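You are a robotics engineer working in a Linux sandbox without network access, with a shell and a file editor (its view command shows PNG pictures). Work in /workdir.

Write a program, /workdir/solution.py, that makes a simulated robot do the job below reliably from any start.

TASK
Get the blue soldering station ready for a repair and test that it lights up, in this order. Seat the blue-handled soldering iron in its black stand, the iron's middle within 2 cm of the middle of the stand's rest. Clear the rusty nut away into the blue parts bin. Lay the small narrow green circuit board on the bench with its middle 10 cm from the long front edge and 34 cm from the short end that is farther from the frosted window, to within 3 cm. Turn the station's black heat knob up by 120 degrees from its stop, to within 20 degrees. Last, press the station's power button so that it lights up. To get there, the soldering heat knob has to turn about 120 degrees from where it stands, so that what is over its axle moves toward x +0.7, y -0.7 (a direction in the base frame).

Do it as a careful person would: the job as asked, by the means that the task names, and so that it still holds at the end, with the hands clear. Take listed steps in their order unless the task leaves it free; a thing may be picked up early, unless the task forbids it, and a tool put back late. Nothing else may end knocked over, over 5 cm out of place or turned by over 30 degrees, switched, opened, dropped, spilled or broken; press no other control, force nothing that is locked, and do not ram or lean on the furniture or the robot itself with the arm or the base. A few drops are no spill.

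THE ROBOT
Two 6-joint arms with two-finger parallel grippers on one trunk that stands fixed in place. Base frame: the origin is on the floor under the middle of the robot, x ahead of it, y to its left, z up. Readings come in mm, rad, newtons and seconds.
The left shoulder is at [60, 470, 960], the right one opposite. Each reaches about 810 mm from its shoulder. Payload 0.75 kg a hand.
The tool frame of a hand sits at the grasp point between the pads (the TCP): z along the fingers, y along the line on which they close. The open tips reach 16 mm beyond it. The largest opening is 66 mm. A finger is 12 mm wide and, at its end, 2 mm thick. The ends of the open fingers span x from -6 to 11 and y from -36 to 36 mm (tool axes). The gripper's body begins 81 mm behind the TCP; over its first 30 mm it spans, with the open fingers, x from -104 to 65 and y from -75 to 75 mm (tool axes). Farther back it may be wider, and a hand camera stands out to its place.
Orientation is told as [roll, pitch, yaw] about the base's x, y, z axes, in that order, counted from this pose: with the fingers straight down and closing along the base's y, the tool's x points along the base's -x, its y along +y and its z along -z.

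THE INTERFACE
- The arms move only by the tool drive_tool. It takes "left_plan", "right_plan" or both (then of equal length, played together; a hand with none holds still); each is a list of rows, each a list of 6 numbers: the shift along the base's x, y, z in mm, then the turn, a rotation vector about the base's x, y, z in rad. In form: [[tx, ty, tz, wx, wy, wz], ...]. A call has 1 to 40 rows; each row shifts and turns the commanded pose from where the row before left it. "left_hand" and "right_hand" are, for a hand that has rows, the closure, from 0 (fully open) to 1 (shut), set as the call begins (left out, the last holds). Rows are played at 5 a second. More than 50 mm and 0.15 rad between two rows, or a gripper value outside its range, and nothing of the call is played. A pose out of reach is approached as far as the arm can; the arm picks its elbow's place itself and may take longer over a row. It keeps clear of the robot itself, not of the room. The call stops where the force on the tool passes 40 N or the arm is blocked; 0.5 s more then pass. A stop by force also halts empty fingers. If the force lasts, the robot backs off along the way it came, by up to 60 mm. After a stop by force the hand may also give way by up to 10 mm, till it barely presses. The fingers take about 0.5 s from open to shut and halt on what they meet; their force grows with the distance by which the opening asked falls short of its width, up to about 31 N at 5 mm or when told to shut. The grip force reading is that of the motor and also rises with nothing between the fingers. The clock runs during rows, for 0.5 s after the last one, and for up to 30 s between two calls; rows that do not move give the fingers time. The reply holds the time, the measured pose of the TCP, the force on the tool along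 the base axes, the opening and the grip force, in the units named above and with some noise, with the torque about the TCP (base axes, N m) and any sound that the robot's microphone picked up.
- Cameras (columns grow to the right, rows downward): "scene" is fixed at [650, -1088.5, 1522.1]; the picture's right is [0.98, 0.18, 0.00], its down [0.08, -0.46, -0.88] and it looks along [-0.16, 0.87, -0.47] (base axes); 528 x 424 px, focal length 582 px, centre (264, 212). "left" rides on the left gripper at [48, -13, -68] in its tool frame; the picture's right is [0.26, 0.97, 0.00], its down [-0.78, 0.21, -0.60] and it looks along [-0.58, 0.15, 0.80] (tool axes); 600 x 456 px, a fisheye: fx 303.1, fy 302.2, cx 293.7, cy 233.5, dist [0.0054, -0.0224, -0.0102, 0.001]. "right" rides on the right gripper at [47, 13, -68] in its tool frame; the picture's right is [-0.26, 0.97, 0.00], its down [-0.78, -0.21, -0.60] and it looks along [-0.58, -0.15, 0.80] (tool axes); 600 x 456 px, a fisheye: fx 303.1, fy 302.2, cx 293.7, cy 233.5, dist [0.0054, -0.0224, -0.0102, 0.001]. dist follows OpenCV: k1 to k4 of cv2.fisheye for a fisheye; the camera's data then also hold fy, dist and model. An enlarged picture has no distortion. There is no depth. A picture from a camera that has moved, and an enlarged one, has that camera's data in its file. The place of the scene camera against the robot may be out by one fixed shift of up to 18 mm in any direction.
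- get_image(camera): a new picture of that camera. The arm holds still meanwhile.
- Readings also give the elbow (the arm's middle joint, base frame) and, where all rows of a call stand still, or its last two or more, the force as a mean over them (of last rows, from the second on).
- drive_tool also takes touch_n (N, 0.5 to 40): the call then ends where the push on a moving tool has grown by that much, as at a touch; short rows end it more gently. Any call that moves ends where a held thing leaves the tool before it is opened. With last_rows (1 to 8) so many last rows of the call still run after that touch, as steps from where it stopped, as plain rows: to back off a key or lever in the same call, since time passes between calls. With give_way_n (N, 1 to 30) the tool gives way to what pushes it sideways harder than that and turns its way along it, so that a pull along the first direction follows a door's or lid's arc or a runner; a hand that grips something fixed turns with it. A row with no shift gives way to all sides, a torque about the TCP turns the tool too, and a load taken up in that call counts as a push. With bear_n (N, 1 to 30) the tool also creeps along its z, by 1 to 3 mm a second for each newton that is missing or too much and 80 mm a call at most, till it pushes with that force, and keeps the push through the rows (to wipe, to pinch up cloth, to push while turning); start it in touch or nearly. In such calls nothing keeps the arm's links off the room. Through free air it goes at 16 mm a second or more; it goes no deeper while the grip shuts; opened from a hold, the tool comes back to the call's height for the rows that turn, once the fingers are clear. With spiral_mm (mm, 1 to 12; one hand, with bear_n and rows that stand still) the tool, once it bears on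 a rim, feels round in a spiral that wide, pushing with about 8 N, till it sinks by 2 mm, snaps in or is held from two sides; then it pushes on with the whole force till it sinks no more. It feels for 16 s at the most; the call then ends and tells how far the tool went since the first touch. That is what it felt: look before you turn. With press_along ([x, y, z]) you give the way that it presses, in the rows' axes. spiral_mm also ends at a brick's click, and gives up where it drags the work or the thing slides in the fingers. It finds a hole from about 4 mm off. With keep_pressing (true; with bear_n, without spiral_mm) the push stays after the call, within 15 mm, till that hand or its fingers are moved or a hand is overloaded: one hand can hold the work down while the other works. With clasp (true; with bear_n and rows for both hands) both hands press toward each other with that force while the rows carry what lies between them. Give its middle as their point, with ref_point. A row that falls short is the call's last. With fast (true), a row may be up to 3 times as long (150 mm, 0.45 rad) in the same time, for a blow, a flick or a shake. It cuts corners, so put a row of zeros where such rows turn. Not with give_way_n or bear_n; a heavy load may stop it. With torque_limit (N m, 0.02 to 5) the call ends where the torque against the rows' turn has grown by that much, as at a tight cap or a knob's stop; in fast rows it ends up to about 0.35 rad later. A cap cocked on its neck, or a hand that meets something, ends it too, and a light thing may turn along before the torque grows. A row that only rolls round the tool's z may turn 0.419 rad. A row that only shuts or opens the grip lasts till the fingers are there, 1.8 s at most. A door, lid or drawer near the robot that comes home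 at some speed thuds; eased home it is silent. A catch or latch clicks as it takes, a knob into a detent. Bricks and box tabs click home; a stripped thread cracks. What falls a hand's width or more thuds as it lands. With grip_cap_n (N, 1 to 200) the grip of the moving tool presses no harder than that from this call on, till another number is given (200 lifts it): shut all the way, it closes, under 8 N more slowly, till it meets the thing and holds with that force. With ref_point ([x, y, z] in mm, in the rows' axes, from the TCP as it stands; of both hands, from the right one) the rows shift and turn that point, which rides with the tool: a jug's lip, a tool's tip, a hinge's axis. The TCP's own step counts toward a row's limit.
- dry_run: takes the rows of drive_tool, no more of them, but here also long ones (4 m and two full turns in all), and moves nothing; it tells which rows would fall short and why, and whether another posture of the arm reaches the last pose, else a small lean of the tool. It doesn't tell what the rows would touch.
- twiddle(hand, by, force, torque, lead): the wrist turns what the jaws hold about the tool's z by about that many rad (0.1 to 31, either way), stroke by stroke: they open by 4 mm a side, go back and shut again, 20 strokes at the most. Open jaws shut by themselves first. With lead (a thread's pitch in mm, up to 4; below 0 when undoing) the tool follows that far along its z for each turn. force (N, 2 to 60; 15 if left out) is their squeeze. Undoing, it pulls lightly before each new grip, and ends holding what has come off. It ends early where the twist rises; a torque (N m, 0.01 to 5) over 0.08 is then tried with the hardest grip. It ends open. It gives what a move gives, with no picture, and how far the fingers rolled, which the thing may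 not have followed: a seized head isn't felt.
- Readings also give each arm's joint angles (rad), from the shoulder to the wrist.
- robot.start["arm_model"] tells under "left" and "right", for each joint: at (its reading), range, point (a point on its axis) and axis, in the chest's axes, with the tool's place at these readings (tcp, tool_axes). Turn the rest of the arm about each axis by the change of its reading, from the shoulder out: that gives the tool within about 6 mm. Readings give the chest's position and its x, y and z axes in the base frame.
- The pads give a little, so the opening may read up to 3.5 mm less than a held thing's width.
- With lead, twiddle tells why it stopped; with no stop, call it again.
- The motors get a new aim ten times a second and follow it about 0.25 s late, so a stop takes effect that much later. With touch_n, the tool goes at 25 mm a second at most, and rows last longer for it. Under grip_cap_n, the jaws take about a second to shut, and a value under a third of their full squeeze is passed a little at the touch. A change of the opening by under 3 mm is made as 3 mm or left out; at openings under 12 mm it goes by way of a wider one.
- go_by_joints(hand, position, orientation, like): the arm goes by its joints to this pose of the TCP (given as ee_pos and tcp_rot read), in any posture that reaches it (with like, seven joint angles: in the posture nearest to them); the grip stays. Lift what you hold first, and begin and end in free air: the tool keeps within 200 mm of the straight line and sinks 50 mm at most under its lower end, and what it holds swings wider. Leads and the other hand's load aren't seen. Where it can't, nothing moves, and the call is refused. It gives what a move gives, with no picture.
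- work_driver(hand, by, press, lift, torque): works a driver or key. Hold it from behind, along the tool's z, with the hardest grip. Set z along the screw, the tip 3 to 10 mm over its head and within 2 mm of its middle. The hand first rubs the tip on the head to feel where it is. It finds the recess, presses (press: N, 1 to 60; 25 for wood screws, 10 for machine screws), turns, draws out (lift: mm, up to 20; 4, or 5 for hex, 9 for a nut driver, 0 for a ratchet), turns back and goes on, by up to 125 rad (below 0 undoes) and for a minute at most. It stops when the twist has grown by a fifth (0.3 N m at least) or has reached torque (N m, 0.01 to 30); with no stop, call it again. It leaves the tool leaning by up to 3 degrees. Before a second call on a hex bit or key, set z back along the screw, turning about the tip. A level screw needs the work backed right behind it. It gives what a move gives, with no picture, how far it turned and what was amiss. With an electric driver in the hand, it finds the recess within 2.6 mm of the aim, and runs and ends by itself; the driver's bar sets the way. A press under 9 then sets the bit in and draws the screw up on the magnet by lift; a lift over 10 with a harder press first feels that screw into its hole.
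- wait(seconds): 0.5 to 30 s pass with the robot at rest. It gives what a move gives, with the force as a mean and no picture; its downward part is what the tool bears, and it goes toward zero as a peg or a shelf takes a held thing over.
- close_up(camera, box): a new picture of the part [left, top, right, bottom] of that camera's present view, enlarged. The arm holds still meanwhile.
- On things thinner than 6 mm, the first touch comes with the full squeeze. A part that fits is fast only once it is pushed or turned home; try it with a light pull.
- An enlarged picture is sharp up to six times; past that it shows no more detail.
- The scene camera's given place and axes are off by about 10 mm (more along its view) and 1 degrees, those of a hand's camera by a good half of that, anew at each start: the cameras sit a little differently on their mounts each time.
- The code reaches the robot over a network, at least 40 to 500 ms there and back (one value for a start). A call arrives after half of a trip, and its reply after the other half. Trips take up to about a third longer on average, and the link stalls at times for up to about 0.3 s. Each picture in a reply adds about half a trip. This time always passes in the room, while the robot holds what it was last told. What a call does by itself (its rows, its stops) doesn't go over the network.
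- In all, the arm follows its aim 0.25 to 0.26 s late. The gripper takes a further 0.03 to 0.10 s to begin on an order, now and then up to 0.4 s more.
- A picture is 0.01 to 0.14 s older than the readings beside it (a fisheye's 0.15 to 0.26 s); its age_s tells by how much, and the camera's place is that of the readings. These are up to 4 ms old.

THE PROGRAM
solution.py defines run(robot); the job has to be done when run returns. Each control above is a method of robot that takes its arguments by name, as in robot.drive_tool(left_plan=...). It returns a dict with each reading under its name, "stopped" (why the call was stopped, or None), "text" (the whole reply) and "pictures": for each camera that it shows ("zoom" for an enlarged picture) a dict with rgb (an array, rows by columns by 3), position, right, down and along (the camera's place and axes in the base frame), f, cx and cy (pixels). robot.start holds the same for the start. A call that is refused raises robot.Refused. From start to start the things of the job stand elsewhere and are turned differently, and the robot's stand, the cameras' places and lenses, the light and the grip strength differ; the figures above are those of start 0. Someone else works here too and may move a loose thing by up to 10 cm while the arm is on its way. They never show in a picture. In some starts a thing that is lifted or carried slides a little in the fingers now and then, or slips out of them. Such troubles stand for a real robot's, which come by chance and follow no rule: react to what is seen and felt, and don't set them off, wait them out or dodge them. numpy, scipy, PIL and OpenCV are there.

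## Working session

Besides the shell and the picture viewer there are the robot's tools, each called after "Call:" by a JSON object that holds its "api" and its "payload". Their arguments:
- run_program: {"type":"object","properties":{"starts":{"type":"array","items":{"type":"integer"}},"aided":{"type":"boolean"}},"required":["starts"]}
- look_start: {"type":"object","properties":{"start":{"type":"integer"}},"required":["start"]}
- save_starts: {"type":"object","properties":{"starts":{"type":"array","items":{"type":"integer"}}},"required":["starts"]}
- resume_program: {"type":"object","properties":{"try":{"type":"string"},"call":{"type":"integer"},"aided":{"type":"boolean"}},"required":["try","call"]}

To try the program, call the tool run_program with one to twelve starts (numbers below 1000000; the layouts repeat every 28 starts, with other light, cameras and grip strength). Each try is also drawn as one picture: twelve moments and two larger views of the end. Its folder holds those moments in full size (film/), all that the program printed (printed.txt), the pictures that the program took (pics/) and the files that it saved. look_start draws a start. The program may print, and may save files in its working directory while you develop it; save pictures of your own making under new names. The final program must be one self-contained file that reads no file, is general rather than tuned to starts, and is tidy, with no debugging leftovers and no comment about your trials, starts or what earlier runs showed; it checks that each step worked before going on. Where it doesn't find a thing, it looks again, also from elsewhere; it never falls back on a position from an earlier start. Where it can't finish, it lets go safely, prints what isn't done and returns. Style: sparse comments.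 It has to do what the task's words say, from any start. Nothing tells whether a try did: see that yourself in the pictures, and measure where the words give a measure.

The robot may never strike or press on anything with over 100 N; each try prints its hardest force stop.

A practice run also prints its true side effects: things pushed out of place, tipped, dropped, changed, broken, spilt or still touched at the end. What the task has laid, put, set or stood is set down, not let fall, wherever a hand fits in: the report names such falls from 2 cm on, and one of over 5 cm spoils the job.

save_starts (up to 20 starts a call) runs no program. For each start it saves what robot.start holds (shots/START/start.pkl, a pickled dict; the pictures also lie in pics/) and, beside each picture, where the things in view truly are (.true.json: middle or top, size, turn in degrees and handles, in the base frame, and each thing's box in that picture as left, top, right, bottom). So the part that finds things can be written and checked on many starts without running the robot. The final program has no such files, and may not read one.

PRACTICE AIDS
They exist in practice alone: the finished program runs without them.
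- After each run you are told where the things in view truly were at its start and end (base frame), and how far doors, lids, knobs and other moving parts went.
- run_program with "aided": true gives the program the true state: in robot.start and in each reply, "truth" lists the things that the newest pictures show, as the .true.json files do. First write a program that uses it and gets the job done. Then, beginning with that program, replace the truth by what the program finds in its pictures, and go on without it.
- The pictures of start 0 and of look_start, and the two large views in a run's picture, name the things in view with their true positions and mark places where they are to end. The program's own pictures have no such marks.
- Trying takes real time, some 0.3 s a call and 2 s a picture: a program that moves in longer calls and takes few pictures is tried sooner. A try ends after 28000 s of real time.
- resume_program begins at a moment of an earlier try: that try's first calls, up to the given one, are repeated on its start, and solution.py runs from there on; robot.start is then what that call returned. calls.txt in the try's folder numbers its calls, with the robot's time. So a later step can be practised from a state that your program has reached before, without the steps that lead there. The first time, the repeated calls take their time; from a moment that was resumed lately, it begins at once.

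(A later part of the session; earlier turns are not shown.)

```bash
cd /workdir; cat src/e_cell.py src/d_arm.py
```

```text
# ---------------------------------------------------------------- the workplace

NAMES = {IRON: "iron", STAND: "stand", NUT: "nut", BOARD: "circuit board", BIN: "bin", STATION: "station"}
# The height at which a thing is sought in the plan view, and the least quality of a fit that counts.
SOUGHT = {IRON: (11, 0.4), STAND: (8, 0.6), NUT: (6, 0.35), BOARD: (7, 0.5), BIN: (50, 0.55), STATION: (95, 0.5)}
# Places to look from, in rounds: how far before the station, to its left and over the bench, and the hand's turn.
SURVEY = [[(235, -60, 195, 0), (130, 30, 180, 0), (240, 150, 190, 0), (170, 235, 180, 0.25)],
          [(290, 220, 220, -0.4), (280, 40, 220, 0.4)], [(200, -120, 200, 0.5), (200, 80, 170, -0.5)]]
MISLEADING = {IRON: (STATION, BIN), STAND: (IRON,)}


class Way:
    """A pose of the hand, the opening for it, and the offset from which it is approached in a straight line."""

    def __init__(self, cost, p, R, gap, back, swing=(0, 0, 0)):
        self.cost, self.p, self.R, self.gap, self.back, self.swing = cost, p, R, gap, back, np.array(swing, float)

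    def at(self, share):
        return self.p + share * self.back, Rotation.from_rotvec(share * self.swing).as_matrix() @ self.R

    def follow(self, old, new):
        """Keep the pose relative to a thing that turns out to stand elsewhere."""
        alike = [new.R @ rz(2 * np.pi * k / new.shape.sides) @ old.R.T for k in range(new.shape.sides)]
        swing = max(alike, key=np.trace)
        self.p, self.R = new.p + swing @ (self.p - old.p), swing @ self.R

    def allow_for(self, old, new):
        """Keep the load's pose although it turns out to lie differently in the hand."""
        goal = old.held_by(self.p, self.R)
        self.R = goal.R @ new.R.T
        self.p = goal.p - self.R @ new.p


def strain(q):
    return 15 * max(0, 0.85 - q[2]) + 20 * max(0, q[4] - 2.05) + 10 * max(0, 0.5 - q[4])


class Workplace:
    """What is known of the bench, and how the arms get about on it."""

    def __init__(self, robot):
        self.robot = robot
        self.left, self.right = Arm(robot, "left"), Arm(robot, "right")
        self.things, self.views, self.lead = {}, [], None
        self.corner = self.axes = self.grain = None

    def spot(self, along, deep, high=0.0):
        return self.corner + self.axes @ [along, deep, high]

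    def heading(self, degrees):
        """A direction counted from the bench's front edge."""
        return bearing(self.axes[:, 0]) + np.radians(degrees)

    def vantage(self, arm, point, heading, height=180):
        """The most upright hand that looks at this point of the bench from that height."""
        point = np.array([*point[:2], TOP])
        outward = unit((point - SHOULDER[arm.side]) * [1, 1, 0])
        for bend, swing, tilt in itertools.product((0.75, 0.45), (0, 0.4, -0.4), degrees(0, 48, 3)):
            R = turn(np.cross(outward, UP), tilt) @ hand_rot(heading + swing)
            q = arm.solve(point - R @ [-20, 0, height / np.cos(tilt)], R)
            if q is not None and q[2] > bend and q[4] < 2.1 and (arm.load is None or abs(q[5] - arm.q[5]) < 2):
                return q
        raise Trouble("a place to look from is out of reach")

    def sight_station(self, arm):
        """Look round from high up till the station shows."""
        shots = []
        for x, y, heading in ((350, -200, 45), (350, -200, 10), (350, -200, 80), (420, -280, 45), (330, -100, 25)):
            arm.jump(np.array([x, y, 1170.0]), hand_rot(np.radians(heading)))
            shots.append(arm.snap())
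            arm.camera.learn_tint([shot[0] for shot in shots])
            station = search(STATION, [arm.view(shots[-1])], lambda X: True, SOUGHT[STATION][0])
            if station and station.quality > SOUGHT[STATION][1]:
                return station, shots[-1]
        raise Trouble("the station is not in sight")

    def survey(self):
        """Map the bench's grain and find its edges, with more pictures if the first ones do not do."""
        arm = self.right
        station, *shots = self.sight_station(arm)
        facing = bearing(station.R[:, 0])
        for places in SURVEY:
            for out, aside, high, swing in places:
                arm.follow(arm.glide(arm.q, self.vantage(arm, station.world([-out, aside, 0]), facing + swing, high)))
                shots.append(arm.snap())
            if not arm.calibrate(shots):
                continue
            self.views, n = [arm.view(shot) for shot in shots], len(shots)
            shared = np.kron(np.ones((n, n)), offset_doubt(arm.side, arm.read, 0.05, 3))
            if align(self.views, shared + np.eye(6 * n) * 0.004**2, (25, 8, 4))[1] < 0.4:
                continue
            station = fit(station, self.views)
            if bench := find_bench(self.views, station):
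                break
        else:
            raise Trouble("the bench cannot be made out")
        arm.offset, arm.doubt, arm.checked_at = self.views[-1].offset, np.eye(6) * 0.003**2, arm.read
        self.grain, self.things[STATION], (self.corner, self.axes) = merge_grain(self.views), station, bench
        for shape in (BIN, STAND, IRON, NUT, BOARD):
            self.find(shape, self.views)
        self.trace()

    def locate(self, arm, view):
        moved = np.linalg.norm(view.q - arm.checked_at)
        doubt = arm.doubt + offset_doubt(arm.side, view.q, 0.003 + 0.012 * moved, 0.7 + 2.5 * moved)
        known = np.trace(arm.doubt) < 0.04**2
        for reaches in [(10, 4)] * int(known) + [(45, 12, 4)]:
            view.place(arm.offset)
            new_doubt, agreed = align([view], doubt, reaches, self.grain)
            if agreed > 0.4:
                arm.offset, arm.doubt, arm.checked_at = view.offset, new_doubt, view.q
                return True
        view.place(arm.offset)
        return False

    def look(self, arm):
        view = arm.view(arm.snap())
        self.locate(arm, view)
        if arm.load is not None:
            self.check_load(arm, view)
            view = without(view, [arm.load.held_by(*arm.pose)])
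        self.views.append(view)
        return view

    def check_load(self, arm, view):
        """See how far the load has slid or swung between the pads; one picture does not tell how deep it lies."""
        (p, R), shape = arm.pose, arm.load.shape
        guess = arm.load.held_by(p, R)
        moves = [[*R[:, 0], 0, 0, 0], [*np.cross(R[:, 1], guess.p - p) / 50, *R[:, 1] / 50]]
        thing, still = (fit(guess, [self.apart(view, shape)], moves[:1 if shape is NUT else 2], step) for step in (4.0, 0.0))
        if thing.quality > SOUGHT[shape][1] and thing.seen > 0.3 and thing.score > 1.04 * still.score:
            arm.load = Thing(shape, (thing.p - p) @ R, R.T @ thing.R, quality=thing.quality)

    def apart(self, view, shape):
        """The view without the things that could pass for this one, or that lie on it."""
        return without(view, [self.things[other] for other in MISLEADING.get(shape, ()) if other in self.things])

    def find(self, shape, views, reach=160):
        """Update a thing that stands on the bench, within reach of its last place, from these views; whether it was seen."""
        height, least = SOUGHT[shape]
        old, deepest = self.things.get(shape), 520 if shape is BIN else 380
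        views = [self.apart(view, shape) for view in views]
        others = [self.things[other] for other in (STATION, BIN) if other in self.things and other is not shape]

        def allowed(X):
            at = (X - self.corner) @ self.axes
            inside = (at[..., 0] > -10) & (at[..., 0] < 600) & (at[..., 1] > -10) & (at[..., 1] < deepest)
            near = np.any([np.linalg.norm(X - view.p, axis=-1) < 360 + 2 * shape.radius for view in views], 0)
            if old:
                near &= np.linalg.norm((X - old.p)[..., :2], axis=-1) < reach
            return inside & near & ~np.any([np.all([hidden_by(t, view.p, X) for view in views], 0) for t in others], 0)

        if shape is IRON and old and STAND in self.things and np.linalg.norm(old.p - self.things[STAND].p) < 90:
            thing = headed(fit_seated(self.things[STAND], views), views, old)
            if thing.quality > 0.6 and thing.seen > 0.3:
                self.things[IRON] = thing
                return True
        if old:
            old = Thing(shape, [*old.p[:2], TOP + shape.height], rz(bearing(old.R[:, 0])))
        thing = fit(old, views) if old else None
        found = [thing] if old and thing.seen > (0.12 if np.linalg.norm(thing.p - old.p) < 8 else 0.5) else []
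        if not found or thing.quality < least + 0.15 or np.linalg.norm(thing.p - old.p) > 8:
            thing = search(shape, views, allowed, height)
            found += [thing] if thing and thing.seen > 0.5 and allowed(thing.p) else []
        found = [thing for thing in found if thing.quality > least]
        if found:
            self.things[shape] = headed(found, views, old) if shape is IRON else max(found, key=lambda thing: thing.score)
        return bool(found)

    def hunt(self, arm, shape):
        """Look for a thing from more and more places."""
        views, facing = [], bearing(-arm.pose[1][:, 0]) if arm.load else self.heading(90 if arm is self.right else 0)
        places = [self.things[shape].p + rz(facing) @ [0, s * (40 + 0.65 * shape.radius), 0] for s in (-1, 1) if shape in self.things]
        places += [self.spot(*place) for place in ((100, 60), (100, 190), (300, 50), (280, 190), (450, 120))[:5 if arm is self.right else 2]]
        for place, swing in zip(places, itertools.cycle((0.2, -0.2))):
            self.travel(arm, self.vantage(arm, place, facing + swing))
            views.append(self.look(arm))
            if self.find(shape, views[-2:], 160 if len(views) < 3 else np.inf):
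                return
        raise Trouble(f"the {NAMES[shape]} is not in sight")

    def trace(self):
        points = trace_lead(self.views[-7:], self.corner, self.axes, list(self.things.values()))
        self.lead = cKDTree(points) if len(points) else None

    def balls(self, arm, path, gap):
        balls = hand_balls(arm.side, round(gap))
        if arm.load is not None:
            held = np.concatenate([padded(low, high, min(high - low) / 2) for low, high in arm.load.shape.solids])
            balls = np.concatenate([balls, np.c_[arm.load.world(held[:, :3]), held[:, 3]]])
        links = [chain(arm.side, q) for q in path]
        X = np.array([np.concatenate([p + balls[:, :3] @ R.T, np.linspace(wrist, elbow, 7)]) for elbow, wrist, p, R in links])
        return X, np.r_[balls[:, 3], [35] * 7], len(hand_balls(arm.side, round(gap)))

    def clearance(self, arm, path, gap, skip=(), rests_on=(), floor=None):
        """For each pose, the least distance to solid things, and that to the lead."""
        X, radius, own = self.balls(arm, path, gap)
        height = X[..., 2] - radius - TOP
        bulky = radius > 7.5
        bulky[own:-7] = False
        solid = height[:, bulky].min(1)
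        far_end = np.maximum(490 - (X - self.corner) @ self.axes[:, 0] - radius, height - 50)
        solid = np.minimum(solid, far_end[:, bulky].min(1))
        for shape, thing in self.things.items():
            if shape not in skip and (arm.load is None or shape is not arm.load.shape):
                distance = distance_to(thing, X, shape.solids[int(shape is floor):]) - radius
                solid = np.minimum(solid, (distance[:, :own] if shape in rests_on else distance).min(1))
        lead = np.full(len(X), 30.0)
        if self.lead is not None:
            lead = np.minimum(lead, (self.lead.query(X[:, :own], distance_upper_bound=65)[0] - radius[:own]).min(1))
        return solid, lead

    def crowding(self, arm, path, gap, **contacts):
        solid, lead = (distance.min() for distance in self.clearance(arm, path, gap, **contacts))
        return max(0, 14 - solid) ** 2 / 10 + 40 * (solid < 0) + min(15, max(0, 9 - lead))

    def best_way(self, arm, ways, **contacts):
        """The cheapest of the ways, counting in the arm's strain and what the hand would come near."""
        ranked, best = [], None
        for way in ways:
            q = arm.solve(way.p, way.R)
            if q is not None:
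                way.cost += strain(q)
                ranked.append((way, q))
        for way, q in sorted(ranked, key=lambda pair: pair[0].cost):
            if best and way.cost >= best.cost:
                break
            path = [arm.solve(*way.at(share)) for share in np.linspace(0, 1, 2 + int(np.linalg.norm(way.back) / 13))]
            if any(q is None for q in path) or best and way.cost + self.crowding(arm, [q], way.gap, **contacts) >= best.cost:
                continue
            way.cost += max(self.crowding(arm, path, way.gap, **contacts), self.crowding(arm, [q], min(way.gap, 20), **contacts))
            best = way if not best or way.cost < best.cost else best
        return best

    def travel(self, arm, goal, within=np.inf):
        """Go to these joint angles, swinging up from the shoulder no higher than the way requires."""

        def raised(q, level):
            for _ in range(3):
                X, radius, _ = self.balls(arm, [q], arm.gap)
                lack = TOP + level - (X[0, :, 2] - radius).min()
                q = q - [0, max(lack, 0) / np.hypot(*(X[0, 0] - SHOULDER[arm.side])[:2]), 0, 0, 0, 0]
            return q

        for _ in range(3):
            start, routes = arm.q, []
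            for level in (12, 35, 60, 85, 110, 140, 170, 200):
                middle = [raised(q, level) for q in [start] + arm.glide(start, goal)]
                path = arm.glide(start, middle[0], 15) + middle + arm.glide(middle[-1], goal, 15)
                solid, lead = self.clearance(arm, path, arm.gap)
                lack = max(0, min(16, solid[0] - 1, solid[-1] - 1) - solid.min()) * 3
                lack += max(0, min(12, lead[0] - 1, lead[-1] - 1) - lead.min())
                routes.append((lack + level / 100, path))
                if lack == 0:
                    break
            stopped = arm.follow(min(routes, key=lambda route: route[0])[1], within)
            if not stopped or self.lost(arm):
                return
        raise Trouble(f"the {arm.side} arm is held up: {stopped}")

    def approach(self, arm, way):
        self.travel(arm, nearest(arm.side, *way.at(1)), within=5)

    def lost(self, arm):
        return arm.load is not None and (arm.gap < 6 and arm.load.shape is not STAND or arm.squeeze < 5)

    def straight(self, arm, *poses, step=8, **options):
        path, start = [], arm.pose
        for pose in poses:
            path += arm.line(start, pose, step) or arm.glide(path[-1] if path else arm.q, nearest(arm.side, *pose), step)
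            start = pose
        return arm.follow(path, **options)


# ---------------------------------------------------------------- arms

LOWER, UPPER_LIMIT = np.array([-2.5, -1.5, 0.33, -2.6, 0.25, -2.9]), np.array([2.5, 1.19, 2.7, 2.6, 2.16, 2.9])
OPEN = 66.0


def eased(n):
    t = np.arange(1, n + 1) / n
    return 0.4 * t + 0.6 * t * t * (3 - 2 * t)


def span(first, second):
    """Distance and angle between two poses."""
    return np.linalg.norm(first[0] - second[0]), np.linalg.norm(rotvec(first[1] @ second[1].T))


class Arm:
    """Moves to true poses: it allows for the joints' offsets, found by the camera, and for their friction."""

    def __init__(self, robot, side):
        self.robot, self.side = robot, side
        self.camera = Camera(robot.start["pictures"][side], read_pose(side, robot.start))
        self.clicks = 0
        self.note(robot.start)
        self.aim, self.adrift, self.closure = self.read, True, 0.0
        self.offset, self.doubt, self.checked_at = np.zeros(6), offset_doubt(side, self.read, 0.06, 8), self.read
        self.load = None

    def note(self, reply):
        self.read = ik(self.side, *read_pose(self.side, reply))
        self.gap, self.squeeze = reply[self.side + "_finger_gap"], reply[self.side + "_finger_force"]
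        self.clicks += str(reply.get("heard")).count("click")

    @property
    def q(self):
        return self.read + self.offset

    @property
    def pose(self):
        return fk(self.side, self.q)

    def solve(self, p, R):
        q = ik(self.side, np.asarray(p, float), R)
        return q if q is not None and (q - self.offset > LOWER).all() and (q - self.offset < UPPER_LIMIT).all() else None

    def slack(self, q):
        """By how much each joint stays above its command when it last moved up, and when it last moved down."""
        lever = sum(np.hypot(*(p - SHOULDER[self.side])[:2]) for p in chain(self.side, q)[:3]) / 300
        return np.array([[-2.6, 3.5 * lever - 9.4, 2, -2, -2, -3], [2.6, 8.6 * lever + 10.6, 14, 2, 4, 3]]) / 1000

    def drive(self, aims, **options):
        """Command these joint angles in turn. Returns why the arm stopped short, or None."""
        poses = [fk(self.side, self.aim)]
        for start, end in zip([self.aim, *aims], aims):
            shift, angle = span(fk(self.side, start), fk(self.side, end))
            poses += [fk(self.side, q) for q in np.linspace(start, end, 2 + int(max(shift / 45, angle / 0.13)))[1:]]
        poses += [poses[-1]] * 2
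        rows = [[*map(float, b[0] - a[0]), *map(float, rotvec(b[1] @ a[1].T))] for a, b in zip(poses, poses[1:])]
        for k in range(0, len(rows), 40):
            reply = self.robot.drive_tool(**{self.side + "_plan": rows[k:k + 40], self.side + "_hand": self.closure}, **options)
            self.note(reply)
            if reply["stopped"] or "out of reach" in reply["text"]:
                self.aim, self.adrift = self.read - 0.7 * self.slack(self.read).mean(0), True
                return reply["stopped"] or "out of reach"
        self.aim = aims[-1]
        return None

    def follow(self, path, within=np.inf, tries=4, **options):
        """Go through these true joint angles, and correct till the TCP is within that many mm of the last."""
        path, stops, bias = np.array(path), 0, np.zeros(6)
        while tries:
            q, lag, aims = self.read, self.read - self.aim, []
            for target in path - self.offset:
                limits = self.slack(target) + bias
                lag, q = np.clip(lag - 8 * (target - q), *limits), target
                aims.append(target - lag)
            stopped = self.drive(aims, **options)
            if stopped:
                # Friction alone can read as too much force, so such a stop earns a few more tries.
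                stops += 1
                if stops > 4 or "passed its limit" not in stopped:
                    return stopped
                path, within = path[np.linalg.norm(path - self.q, axis=1).argmin():], min(within, 4)
                continue
            pinned, error = np.isclose(lag, limits).any(0), span(self.pose, fk(self.side, path[-1]))[0]
            if self.adrift:
                # After a stop the command is not known; the way the arm comes to rest tells it.
                self.aim, self.adrift = self.aim + pinned * (self.read - q), error > 3 or not pinned[1]
            else:
                bias = bias + 0.7 * pinned * (self.read - q)
            if error < within:
                break
            path, tries = path[-1:], tries - 1
        return None

    def glide(self, start, end, step=25):
        shift, angle = span(fk(self.side, start), fk(self.side, end))
        n = 1 + int(1.3 * max(shift / step, angle / 0.1, np.abs(end - start).max() / 0.13))
        return list(start + eased(n)[:, None] * (end - start))

    def line(self, start, end, step=8):
        """Joint angles along the straight way between two poses, or None if some are out of reach."""
        shift, angle = span(start, end)
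        swing = rotvec(end[1] @ start[1].T)
        path = [self.solve(start[0] + t * (end[0] - start[0]), Rotation.from_rotvec(t * swing).as_matrix() @ start[1])
                for t in eased(1 + int(max(shift / step, angle / 0.06)))]
        return None if any(q is None for q in path) else path

    def jump(self, p, R):
        angles = Rotation.from_matrix(R @ DOWN).as_euler("xyz")
        self.robot.go_by_joints(hand=self.side, position=[*map(float, p)], orientation=[*map(float, angles)])
        self.note(self.robot.wait(seconds=0.5))
        self.aim, self.adrift = ik(self.side, np.asarray(p, float), R), False

    def set_gap(self, gap):
        self.closure = float(np.clip(1 - gap / OPEN, 0, 1))
        self.drive([self.aim] * 3)

    def snap(self):
        return self.robot.get_image(camera=self.side)["pictures"][self.side]["rgb"], self.read, self.gap

    def calibrate(self, shots):
        images = [shot[0] for shot in shots]
        self.camera.learn_tint(images)
        return self.camera.calibrate(images, np.mean([shot[2] for shot in shots]))

    def view(self, shot):
        return View(self.side, self.camera, *shot, self.offset)


def padded(low, high, radius):
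    """Balls that fill a box: centres and radii."""
    axes = []
    for a, b in zip(low, high):
        inset = min(radius, (b - a) / 2)
        axes.append(np.linspace(a + inset, b - inset, 1 + int(np.ceil((b - a - 2 * inset) / (1.3 * radius + 2)))))
    return np.array([(*centre, radius) for centre in itertools.product(*axes)])


@functools.lru_cache(maxsize=None)
def hand_balls(side, gap):
    y = 13 if side == "right" else -13
    balls = [padded((-23, -75, -96), (31, 75, -70), 11), [(54, y, -78, 13), (38, y, -85, 12)],
             padded((-112, -24, -135), (-64, 24, -93), 14), padded((-64, -24, -135), (22, 24, -98), 17),
             [(0, 0, z, 32) for z in (-150, -175, -200)]]
    for z in (15, 12, 8, 3, -3, -10, -18, -27, -37, -48, -60):
        x0, x1, y0, y1 = (np.interp(-z, -FINGER[:, 0], column) for column in FINGER.T[1:])
        slab = padded((x0, y0 + gap / 2, z), (x1, y1 + gap / 2, z), min((y1 - y0) / 2, 7))
        balls += [slab, slab * [1, -1, 1, 1]]
    return np.concatenate(balls)
```

```bash
cd /workdir; cat src/c_things.py
```

```text
# ---------------------------------------------------------------- finding things

def colours(view):
    red, blue, light = view.red, view.blue, view.light
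    bluish = (blue - red > np.where(light < -1, 0.75, 0.52)) & (blue > 0.22) & (light > -2)
    grey = (np.abs(red + 0.1) < 0.2) & (np.abs(blue - 0.18) < 0.27) & ~view.wood & ~bluish
    brown = (red > 0.08) & (blue < 0.2) & (light < -0.55) & (light > -2)
    ground = cv2.morphologyEx(light, cv2.MORPH_OPEN, np.ones((9, 9)))
    return {"glint": grey & (light > ground + 0.4) & (ground < -0.8), "wood": view.wood, "green": (red < -0.3) & (blue < 0.12), "brown": brown,
            "steel": bluish & (blue < 0.26 - 0.7 * red), "navy": bluish & (blue >= 0.26 - 0.7 * red),
            "dark": (grey & (light < -0.6) | (light <= -2)) & ~brown, "pale": grey & (light >= -0.6)}


def box(x, y, z):
    return np.array(list(itertools.product(x, y, z)), float)


def rod(sections, n=12):
    """A round body along x, from (x, radius) pairs."""
    angles = np.arange(n) * 2 * np.pi / n
    return np.array([(x, r * np.cos(a), r * np.sin(a)) for x, r in sections for a in angles])


def mirrored(corners):
    return [np.array(corners, float) * [1, s, 1] for s in (-1, 1)]


class Shape:
    """Convex parts, each with a score for every colour that may show where it appears."""

    def __init__(self, height, footprint, turns, solids, *layers, sides=1, detail=160):
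        self.height, self.footprint, self.turns, self.sides, self.detail = height, np.array(footprint, float), turns, sides, detail
        self.solids = np.array(solids, float)
        self.scores = [scores for scores, _ in layers]
        self.parts = [(k + 1, part) for k, (_, parts) in enumerate(layers) for part in parts]
        self.corners = np.concatenate([part for _, part in self.parts])
        self.middle = np.array([self.footprint[:2].mean(), 0, 0])
        self.radius = np.linalg.norm(self.corners - self.middle, axis=1).max()
        self.bounds = self.corners.min(0), self.corners.max(0)


FOREIGN = {"wood": -1, "pale": -1, "green": -1, "brown": -1, "steel": -1, "navy": -1}
V_PLATES = [[(x + t, y, z) for t in (-2, 2) for y, z in ((0, -22), (22, -22), (22, 17), (0, -4))] for x in (-29, 26)]

IRON = Shape(11, (-101, 15, 10), 2, [[(-101, -11, -11), (15, 11, 11)], [(15, -4, -4), (103, 4, 4)]],
             ({**FOREIGN, "steel": 1, "navy": 0, "pale": -0.3},
              [rod([(-101, 5), (-89, 10), (5, 10)]), rod([(5, 10), (11, 11.5), (15, 11.5)])]),
             ({"dark": 1.5, "wood": -1, "steel": -1}, [rod([(-114, 2.5), (-103, 2.5)], 6)]))
STAND = Shape(31, (-46, 104, 35), 2,
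              [[(-46, -35, -31), (104, 35, -21)], [(-31, -22, -21), (-27, 22, 18)], [(24, -22, -21), (28, 22, 18)]],
              ({**FOREIGN, "dark": 1, "glint": -2, "steel": 0, "brown": 0}, [box((-46, 104), (-35, 35), (-31, -21))]),
              ({**FOREIGN, "dark": 1, "glint": 8, "wood": -2.5, "pale": -0.3, "steel": 0, "brown": 0}, [half for plate in V_PLATES for half in mirrored(plate)]))
NUT = Shape(6, (-11, 11, 11), 1, [[(-11, -11, -6), (11, 11, 6)]],
            ({**FOREIGN, "brown": 1, "dark": 0.2}, [rod([(-6, 12), (6, 12)], 6)[:, [1, 2, 0]]]), sides=6)
BOARD = Shape(3.5, (-42, 42, 10), 1, [[(-42.5, -10, -3.5), (42.5, 10, 3.5)]],
              ({**FOREIGN, "green": 1, "pale": 0.3}, [box((-42.5, 42.5), (-10, 10), (1.5, 3.5))]), sides=2)
BIN = Shape(62, (-117, 117, 75), 2,
            [[(-117, -75, -62), (117, 75, -59)], [(-117, -75, -62), (117, -68, 63)], [(-117, 68, -62), (117, 75, 63)],
             [(-117, -75, -62), (-110, 75, 63)], [(110, -75, -62), (117, 75, 63)]],
            ({**FOREIGN, "navy": 1, "steel": 0.2, "pale": -0.15, "dark": 0.2},
             [box((-113, 113), (-71, 71), (-62, 0)), box((-116, -112), (-75, 75), (0, 63)),
              *mirrored([(x, y, z) for y in (70, 75) for x, z in ((-113, 0), (113, 0), (116, 63), (-116, 63))])]))
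DISPLAY = (-10.3, 44.7), (29, 49.6)
CONTROLS = [rod([(-15.5, 10.5), (0, 10.5)], 24) + [0, -26, 0], rod([(-3, 8.3), (0, 8.3)], 24) + [0, 34, 0], box((0, 0), *DISPLAY)]
STATION = Shape(26, (0, 150, 65), 4, [[(0, -65, -26), (150, 65, 69)], [(-15, -37, -11), (0, -15, 11)]],
                ({**FOREIGN, "steel": 1, "navy": 0, "pale": -0.3}, [box((0, 150), (-65, 65), (-26, 69))]),
                ({**FOREIGN, "pale": 1, "dark": -0.3, "steel": -0.3}, [box((0, 0), (-63, 63), (-24, 67))]),
                ({"dark": 2, "pale": -2, "wood": -2}, CONTROLS))
PANEL = Shape(26, (0, 0, 65), 1, STATION.solids, ({"dark": 1, "brown": 1, "glint": 1, "pale": -1, "wood": -1}, CONTROLS), detail=480)


class Thing:
    def __init__(self, shape, p, R, score=0.0, quality=0.0, seen=0.0):
        self.shape, self.p, self.R = shape, np.asarray(p, float), R
        self.score, self.quality, self.seen = score, quality, seen

    def world(self, X):
        return self.p + np.asarray(X) @ self.R.T

    def held_by(self, p, R):
        return Thing(self.shape, p + R @ self.p, R @ self.R)


def evidence(view, scores):
    return (sum(view.colours[name] * np.float32(score) for name, score in scores.items()) * view.seen).astype(np.float32)


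class Cutout:
    """A view's evidence for a shape, redrawn without distortion around the place where it is expected."""

    def __init__(self, view, shape, centre):
        distance, size = np.linalg.norm(centre - view.p), shape.detail
        z = (centre - view.p) / distance
        x = unit(np.cross(view.R[:, 1], z))
        reach = np.tan(min(np.arcsin(min((1.1 * shape.radius + 15) / distance, 1)), 1.1))
        self.p, self.R, self.f, self.size = view.p, np.c_[x, np.cross(z, x), z], size / 2 / reach, size
        self.weight = (distance / self.f) ** 2 * 200 / max(distance, 120)
        grid = (np.arange(size) - size / 2) / self.f
        px = view.pixel(view.p + np.dstack(np.meshgrid(grid, grid, [1.0])) @ self.R.T).astype(np.float32)
        layers = [evidence(view, scores) for scores in shape.scores] + [view.seen.astype(np.float32)]
        *self.layers, self.seen = [cv2.remap(layer, px, None, cv2.INTER_LINEAR) for layer in layers]

    def draw(self, shape, p, R):
        label = np.zeros((self.size, self.size), np.uint8)
        for layer, part in shape.parts:
            X = (part @ R.T + p - self.p) @ self.R
            px = X[:, :2] / np.maximum(X[:, 2:], 10) * self.f + self.size / 2
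            cv2.fillConvexPoly(label, cv2.convexHull((px * 16).astype(np.int32)), layer, shift=4)
        return label

    def score(self, shape, p, R):
        label = self.draw(shape, p, R)
        return self.weight * sum(layer[label == k + 1].sum() for k, layer in enumerate(self.layers))


def fit(guess, views, moves=None, first_step=8.0):
    """Shift and turn a thing till its outline fits the views. Each move is a shift and a turn, for about 1 mm."""
    shape = guess.shape
    if moves is None:
        spin = 1.5 / shape.radius * UP
        moves = [[*guess.R[:, 0], 0, 0, 0], [*guess.R[:, 1], 0, 0, 0], [*np.cross(guess.R @ shape.middle, spin), *spin]]
    moves = np.array(moves, float)
    cutouts = [Cutout(view, shape, guess.world(shape.middle)) for view in views]
    cutouts = [c for c in cutouts if c.seen[c.draw(shape, guess.p, guess.R) > 0].any()]

    def pose(x):
        return guess.p + x @ moves[:, :3], Rotation.from_rotvec(x @ moves[:, 3:]).as_matrix() @ guess.R

    def score(x):
        return sum(c.score(shape, *pose(x)) for c in cutouts)

    x, step = np.zeros(len(moves)), first_step
    best, ways = score(x), [np.array(w) for w in itertools.product((-1, 0, 1), repeat=len(moves)) if 0 < np.abs(w).sum() < 3]
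    for _ in range(40):
        before = best
        for way in ways:
            value = score(x + step * way)
            if value > best:
                best, x = value, x + step * way
        step /= 1 if best > before else 2
        if step < 0.4:
            break
    if first_step > 2 and np.abs(x).max() > 6:
        # Scores can be compared only where the cutouts are centred on the things.
        return fit(Thing(shape, *pose(x)), views, moves, 2.0)
    shown = [(c, c.seen[c.draw(shape, *pose(x)) > 0]) for c in cutouts]
    area = sum(c.weight * seen.sum() for c, seen in shown)
    return Thing(shape, *pose(x), best, best / (area + 1e-6), max([seen.mean() for _, seen in shown if seen.size], default=0))


def fit_seated(stand, views):
    """Fits of the iron with its handle in one of the stand's Vs, either way round, nose down or tail down."""
    fits = []
    for flip, (ahead, dip) in itertools.product((0, np.pi), ((40, 0.1), (22, -0.3))):
        lying = stand.R @ rz(flip)
        R = lying @ ry(dip)
        lever = ahead * R[:, 0]
        moves = [[*R[:, 0], 0, 0, 0]] + [[*np.cross(axis, lever) / 50, *axis / 50] for axis in (R[:, 1], UP)]
        fits.append(fit(Thing(IRON, stand.p + lying @ [-28, 0, 9] + lever, R), views, moves, 4.0))
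    return fits


def streak(view, iron):
    """How clearly a straight bright line shows where the iron's shaft would be."""
    side = unit(np.cross(iron.R[:, 0], view.p - iron.p))
    X = iron.p + np.arange(22, 76)[:, None, None] * iron.R[:, 0] + np.linspace(-10, 10, 41)[:, None] * side
    rows = cv2.remap(view.light, view.pixel(X).astype(np.float32), None, cv2.INTER_LINEAR)
    rows = rows[view.sample(view.seen, X[:, 10:31]).all(1)]
    if len(rows) < 15:
        return 0.02
    across = np.median(rows, 0)
    return max(across[k] - max(across[k - 8:k].min(), across[k + 1:k + 9].min()) for k in range(12, 29))


def headed(fits, views, old):
    """The best of these fits of the iron, or its reverse if the shaft shows at the other end."""
    best = max(fits, key=lambda iron: iron.score)
    reverse = [iron for iron in fits if iron.R[:, 0] @ best.R[:, 0] < 0 and iron.score > 0.85 * best.score]
    reverse = reverse or [fit(Thing(IRON, best.world(2 * IRON.middle), best.R @ rz(np.pi)), views, first_step=4.0)]
    habit = 0.05 * old.R[:, 0] if old else np.zeros(3)
    return max(best, max(reverse, key=lambda iron: iron.score),
               key=lambda iron: max(streak(view, iron) for view in views) + 2 * iron.quality + habit @ iron.R[:, 0])


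def plan_grid(cell, height):
    axes = [MAP_ORIGIN[i] + np.arange(0, MAP_SIZE[i], cell) for i in (0, 1)]
    return np.dstack(np.meshgrid(*axes, [height]))


def search(shape, views, allowed, height, tries=3):
    """The best fit among the places where the plan view at that height resembles the shape's footprint."""
    cell = 2 if shape.radius < 100 else 4
    X = plan_grid(cell, TOP + height)
    votes = sum(view.sample(evidence(view, shape.scores[0]), X) for view in views)
    plan = (votes / (0.3 + sum(view.sample(view.seen, X) * 1.0 for view in views))).astype(np.float32)
    back, front, side = shape.footprint
    length = (front - back) / 2
    span = np.arange(-(n := int(np.hypot(length, side) + 14) // cell), n + 1) * cell
    yaws, maps = np.arange(0, np.pi, np.pi / 24 if length > 2 * 11 else np.pi), []
    for yaw in yaws:
        local = np.abs(np.dstack(np.meshgrid(span, span)) @ rz(yaw)[:2, :2]) - [length, side]
        inner, ring = local.max(2) <= 0, (local.max(2) > 3) & (local.max(2) < 13)
        maps.append(cv2.filter2D(plan + 1, -1, inner / inner.sum() - 0.8 * ring / ring.sum()))
    strength, found = np.max(maps, 0) * allowed(X), []
    for _ in range(tries):
        at = np.unravel_index(strength.argmax(), strength.shape)
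        if strength[at] < 0.3:
            break
        yaw = yaws[np.argmax([m[at] for m in maps])]
        turned = [rz(yaw + 2 * np.pi * k / shape.turns) for k in range(shape.turns)] + [rz(yaw + np.pi / 6)] * (len(yaws) == 1)
        fits = [fit(Thing(shape, [*(X[at] - R @ shape.middle)[:2], TOP + shape.height], R), views) for R in turned]
        best = max(fits, key=lambda thing: thing.score)
        best.strength = strength[at]
        found.append((best.quality + strength[at], best))
        if found[-1][0] > 1.9:
            break
        strength[np.linalg.norm(X - X[at], axis=2) < length + 10] = 0
    return max(found, key=lambda pair: pair[0], default=(0, None))[1]


def find_bench(views, station):
    """The corner nearest to the robot, and axes along the long front edge, into the depth and up."""
    X = plan_grid(2, TOP)
    wood = np.sum([view.sample(morph(view.wood & view.seen, cv2.MORPH_OPEN, 5), X) for view in views], 0)
    floor = np.sum([view.sample(morph(view.colours["pale"] & view.seen, cv2.MORPH_OPEN, 5), X) for view in views], 0)
    # The bench's side and its shelf are of wood too, but where they show, some other view sees the floor.
    rim = X[morph((wood > 0) & (floor == 0), cv2.MORPH_OPEN, 9) & morph(floor > 0, cv2.MORPH_DILATE, 7)]
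    core = X[morph(wood - 2 * floor >= 3, cv2.MORPH_OPEN, 21)]

    def edge(normal):
        count, bins = np.histogram(rim @ normal, np.percentile(core @ normal, 3) + np.arange(-200, 30, 1.0))
        count = np.convolve(count, np.ones(7), "same")
        return count.max(), bins[count.argmax()] - 1

    if len(core):
        R = max((rz(np.radians(a) - np.pi / 2) @ station.R for a in np.arange(-15, 15, 0.25)),
                key=lambda R: edge(R[:, 0])[0] + edge(R[:, 1])[0])
        (end, u), (front, v) = edge(R[:, 0]), edge(R[:, 1])
        if end > 40 and front > 100:
            return R @ [u, v, TOP], R
    return None


def hidden_by(thing, eye, X):
    """Whether the thing's bounding box lies between the eye and the points X."""
    start, way = (eye - thing.p) @ thing.R, (X - eye) @ thing.R + 1e-9
    ends = np.stack([(bound - start) / way for bound in thing.shape.bounds])
    near, far = ends.min(0).max(-1), ends.max(0).min(-1)
    return (near < far) & (near < 1)


def distance_to(thing, X, solids=None):
    """Signed distance from the thing's solid boxes, or from the given ones."""
    local = (X - thing.p) @ thing.R
    out = []
    for low, high in thing.shape.solids if solids is None else solids:
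        beyond = np.maximum(low - local, local - high)
        out.append(np.linalg.norm(np.maximum(beyond, 0), axis=-1) + np.minimum(beyond.max(-1), 0))
    return np.min(out, 0)


def outline(view, things):
    mask = np.zeros(view.seen.shape, np.uint8)
    for thing in things:
        for _, part in thing.shape.parts:
            px = view.pixel(thing.world(wire(part)))
            if np.abs(px).max() < 1200:
                cv2.fillConvexPoly(mask, cv2.convexHull(px.astype(np.int32)), 1)
    return mask > 0


def without(view, things):
    """The view with these things blanked out."""
    view = copy.copy(view)
    view.seen = view.seen & ~(morph(outline(view, things), cv2.MORPH_DILATE, 13) & ~view.wood)
    return view


def trace_lead(views, corner, axes, things):
    """Points that look like a thin dark line from several places, and like nothing else from any."""
    grid = np.stack(np.meshgrid(np.arange(-40, 420, 4.0), np.arange(-100, 420, 4.0), np.arange(2, 165, 4.0)), -1)
    X = (corner + grid.reshape(-1, 3) @ axes.T).astype(np.float32)
    masks = []
    for view in views:
        dark = view.colours["dark"] & view.seen
        closed = cv2.morphologyEx(np.where(view.seen, view.light, -3).astype(np.float32), cv2.MORPH_CLOSE, np.ones((19, 19)))
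        thin = dark & (view.light < closed - 0.45) & ~outline(view, [t for t in things if t.shape in (STAND, NUT, STATION)])
        clear = view.seen & ~morph(dark, cv2.MORPH_DILATE, 7)
        X = X[~view.sample(clear & view.wood, X)]
        masks.append((morph(thin, cv2.MORPH_DILATE, 5), clear))
    votes, sight = np.zeros(len(X)), np.zeros(X.shape)
    for view, (thin, clear) in zip(views, masks):
        shown = ~np.any([hidden_by(thing, view.p, X) for thing in things], 0)
        hit = view.sample(thin, X)
        votes += hit - 100.0 * (view.sample(clear, X) & shown)
        sight += hit[:, None] * (X - view.p) / np.linalg.norm(X - view.p, axis=1, keepdims=True)
    keep = (votes >= 2) & (np.linalg.norm(sight, axis=1) < 0.985 * votes)
    X = X[keep & (np.min([distance_to(thing, X) for thing in things], 0) > 5)]
    if not len(X):
        return X
    _, label = connected_components(cKDTree(X).sparse_distance_matrix(cKDTree(X), 11), directed=False)
    long = [k for k in np.unique(label) if np.linalg.norm(np.ptp(X[label == k], axis=0)) > 45]
    return X[np.isin(label, long)]
```

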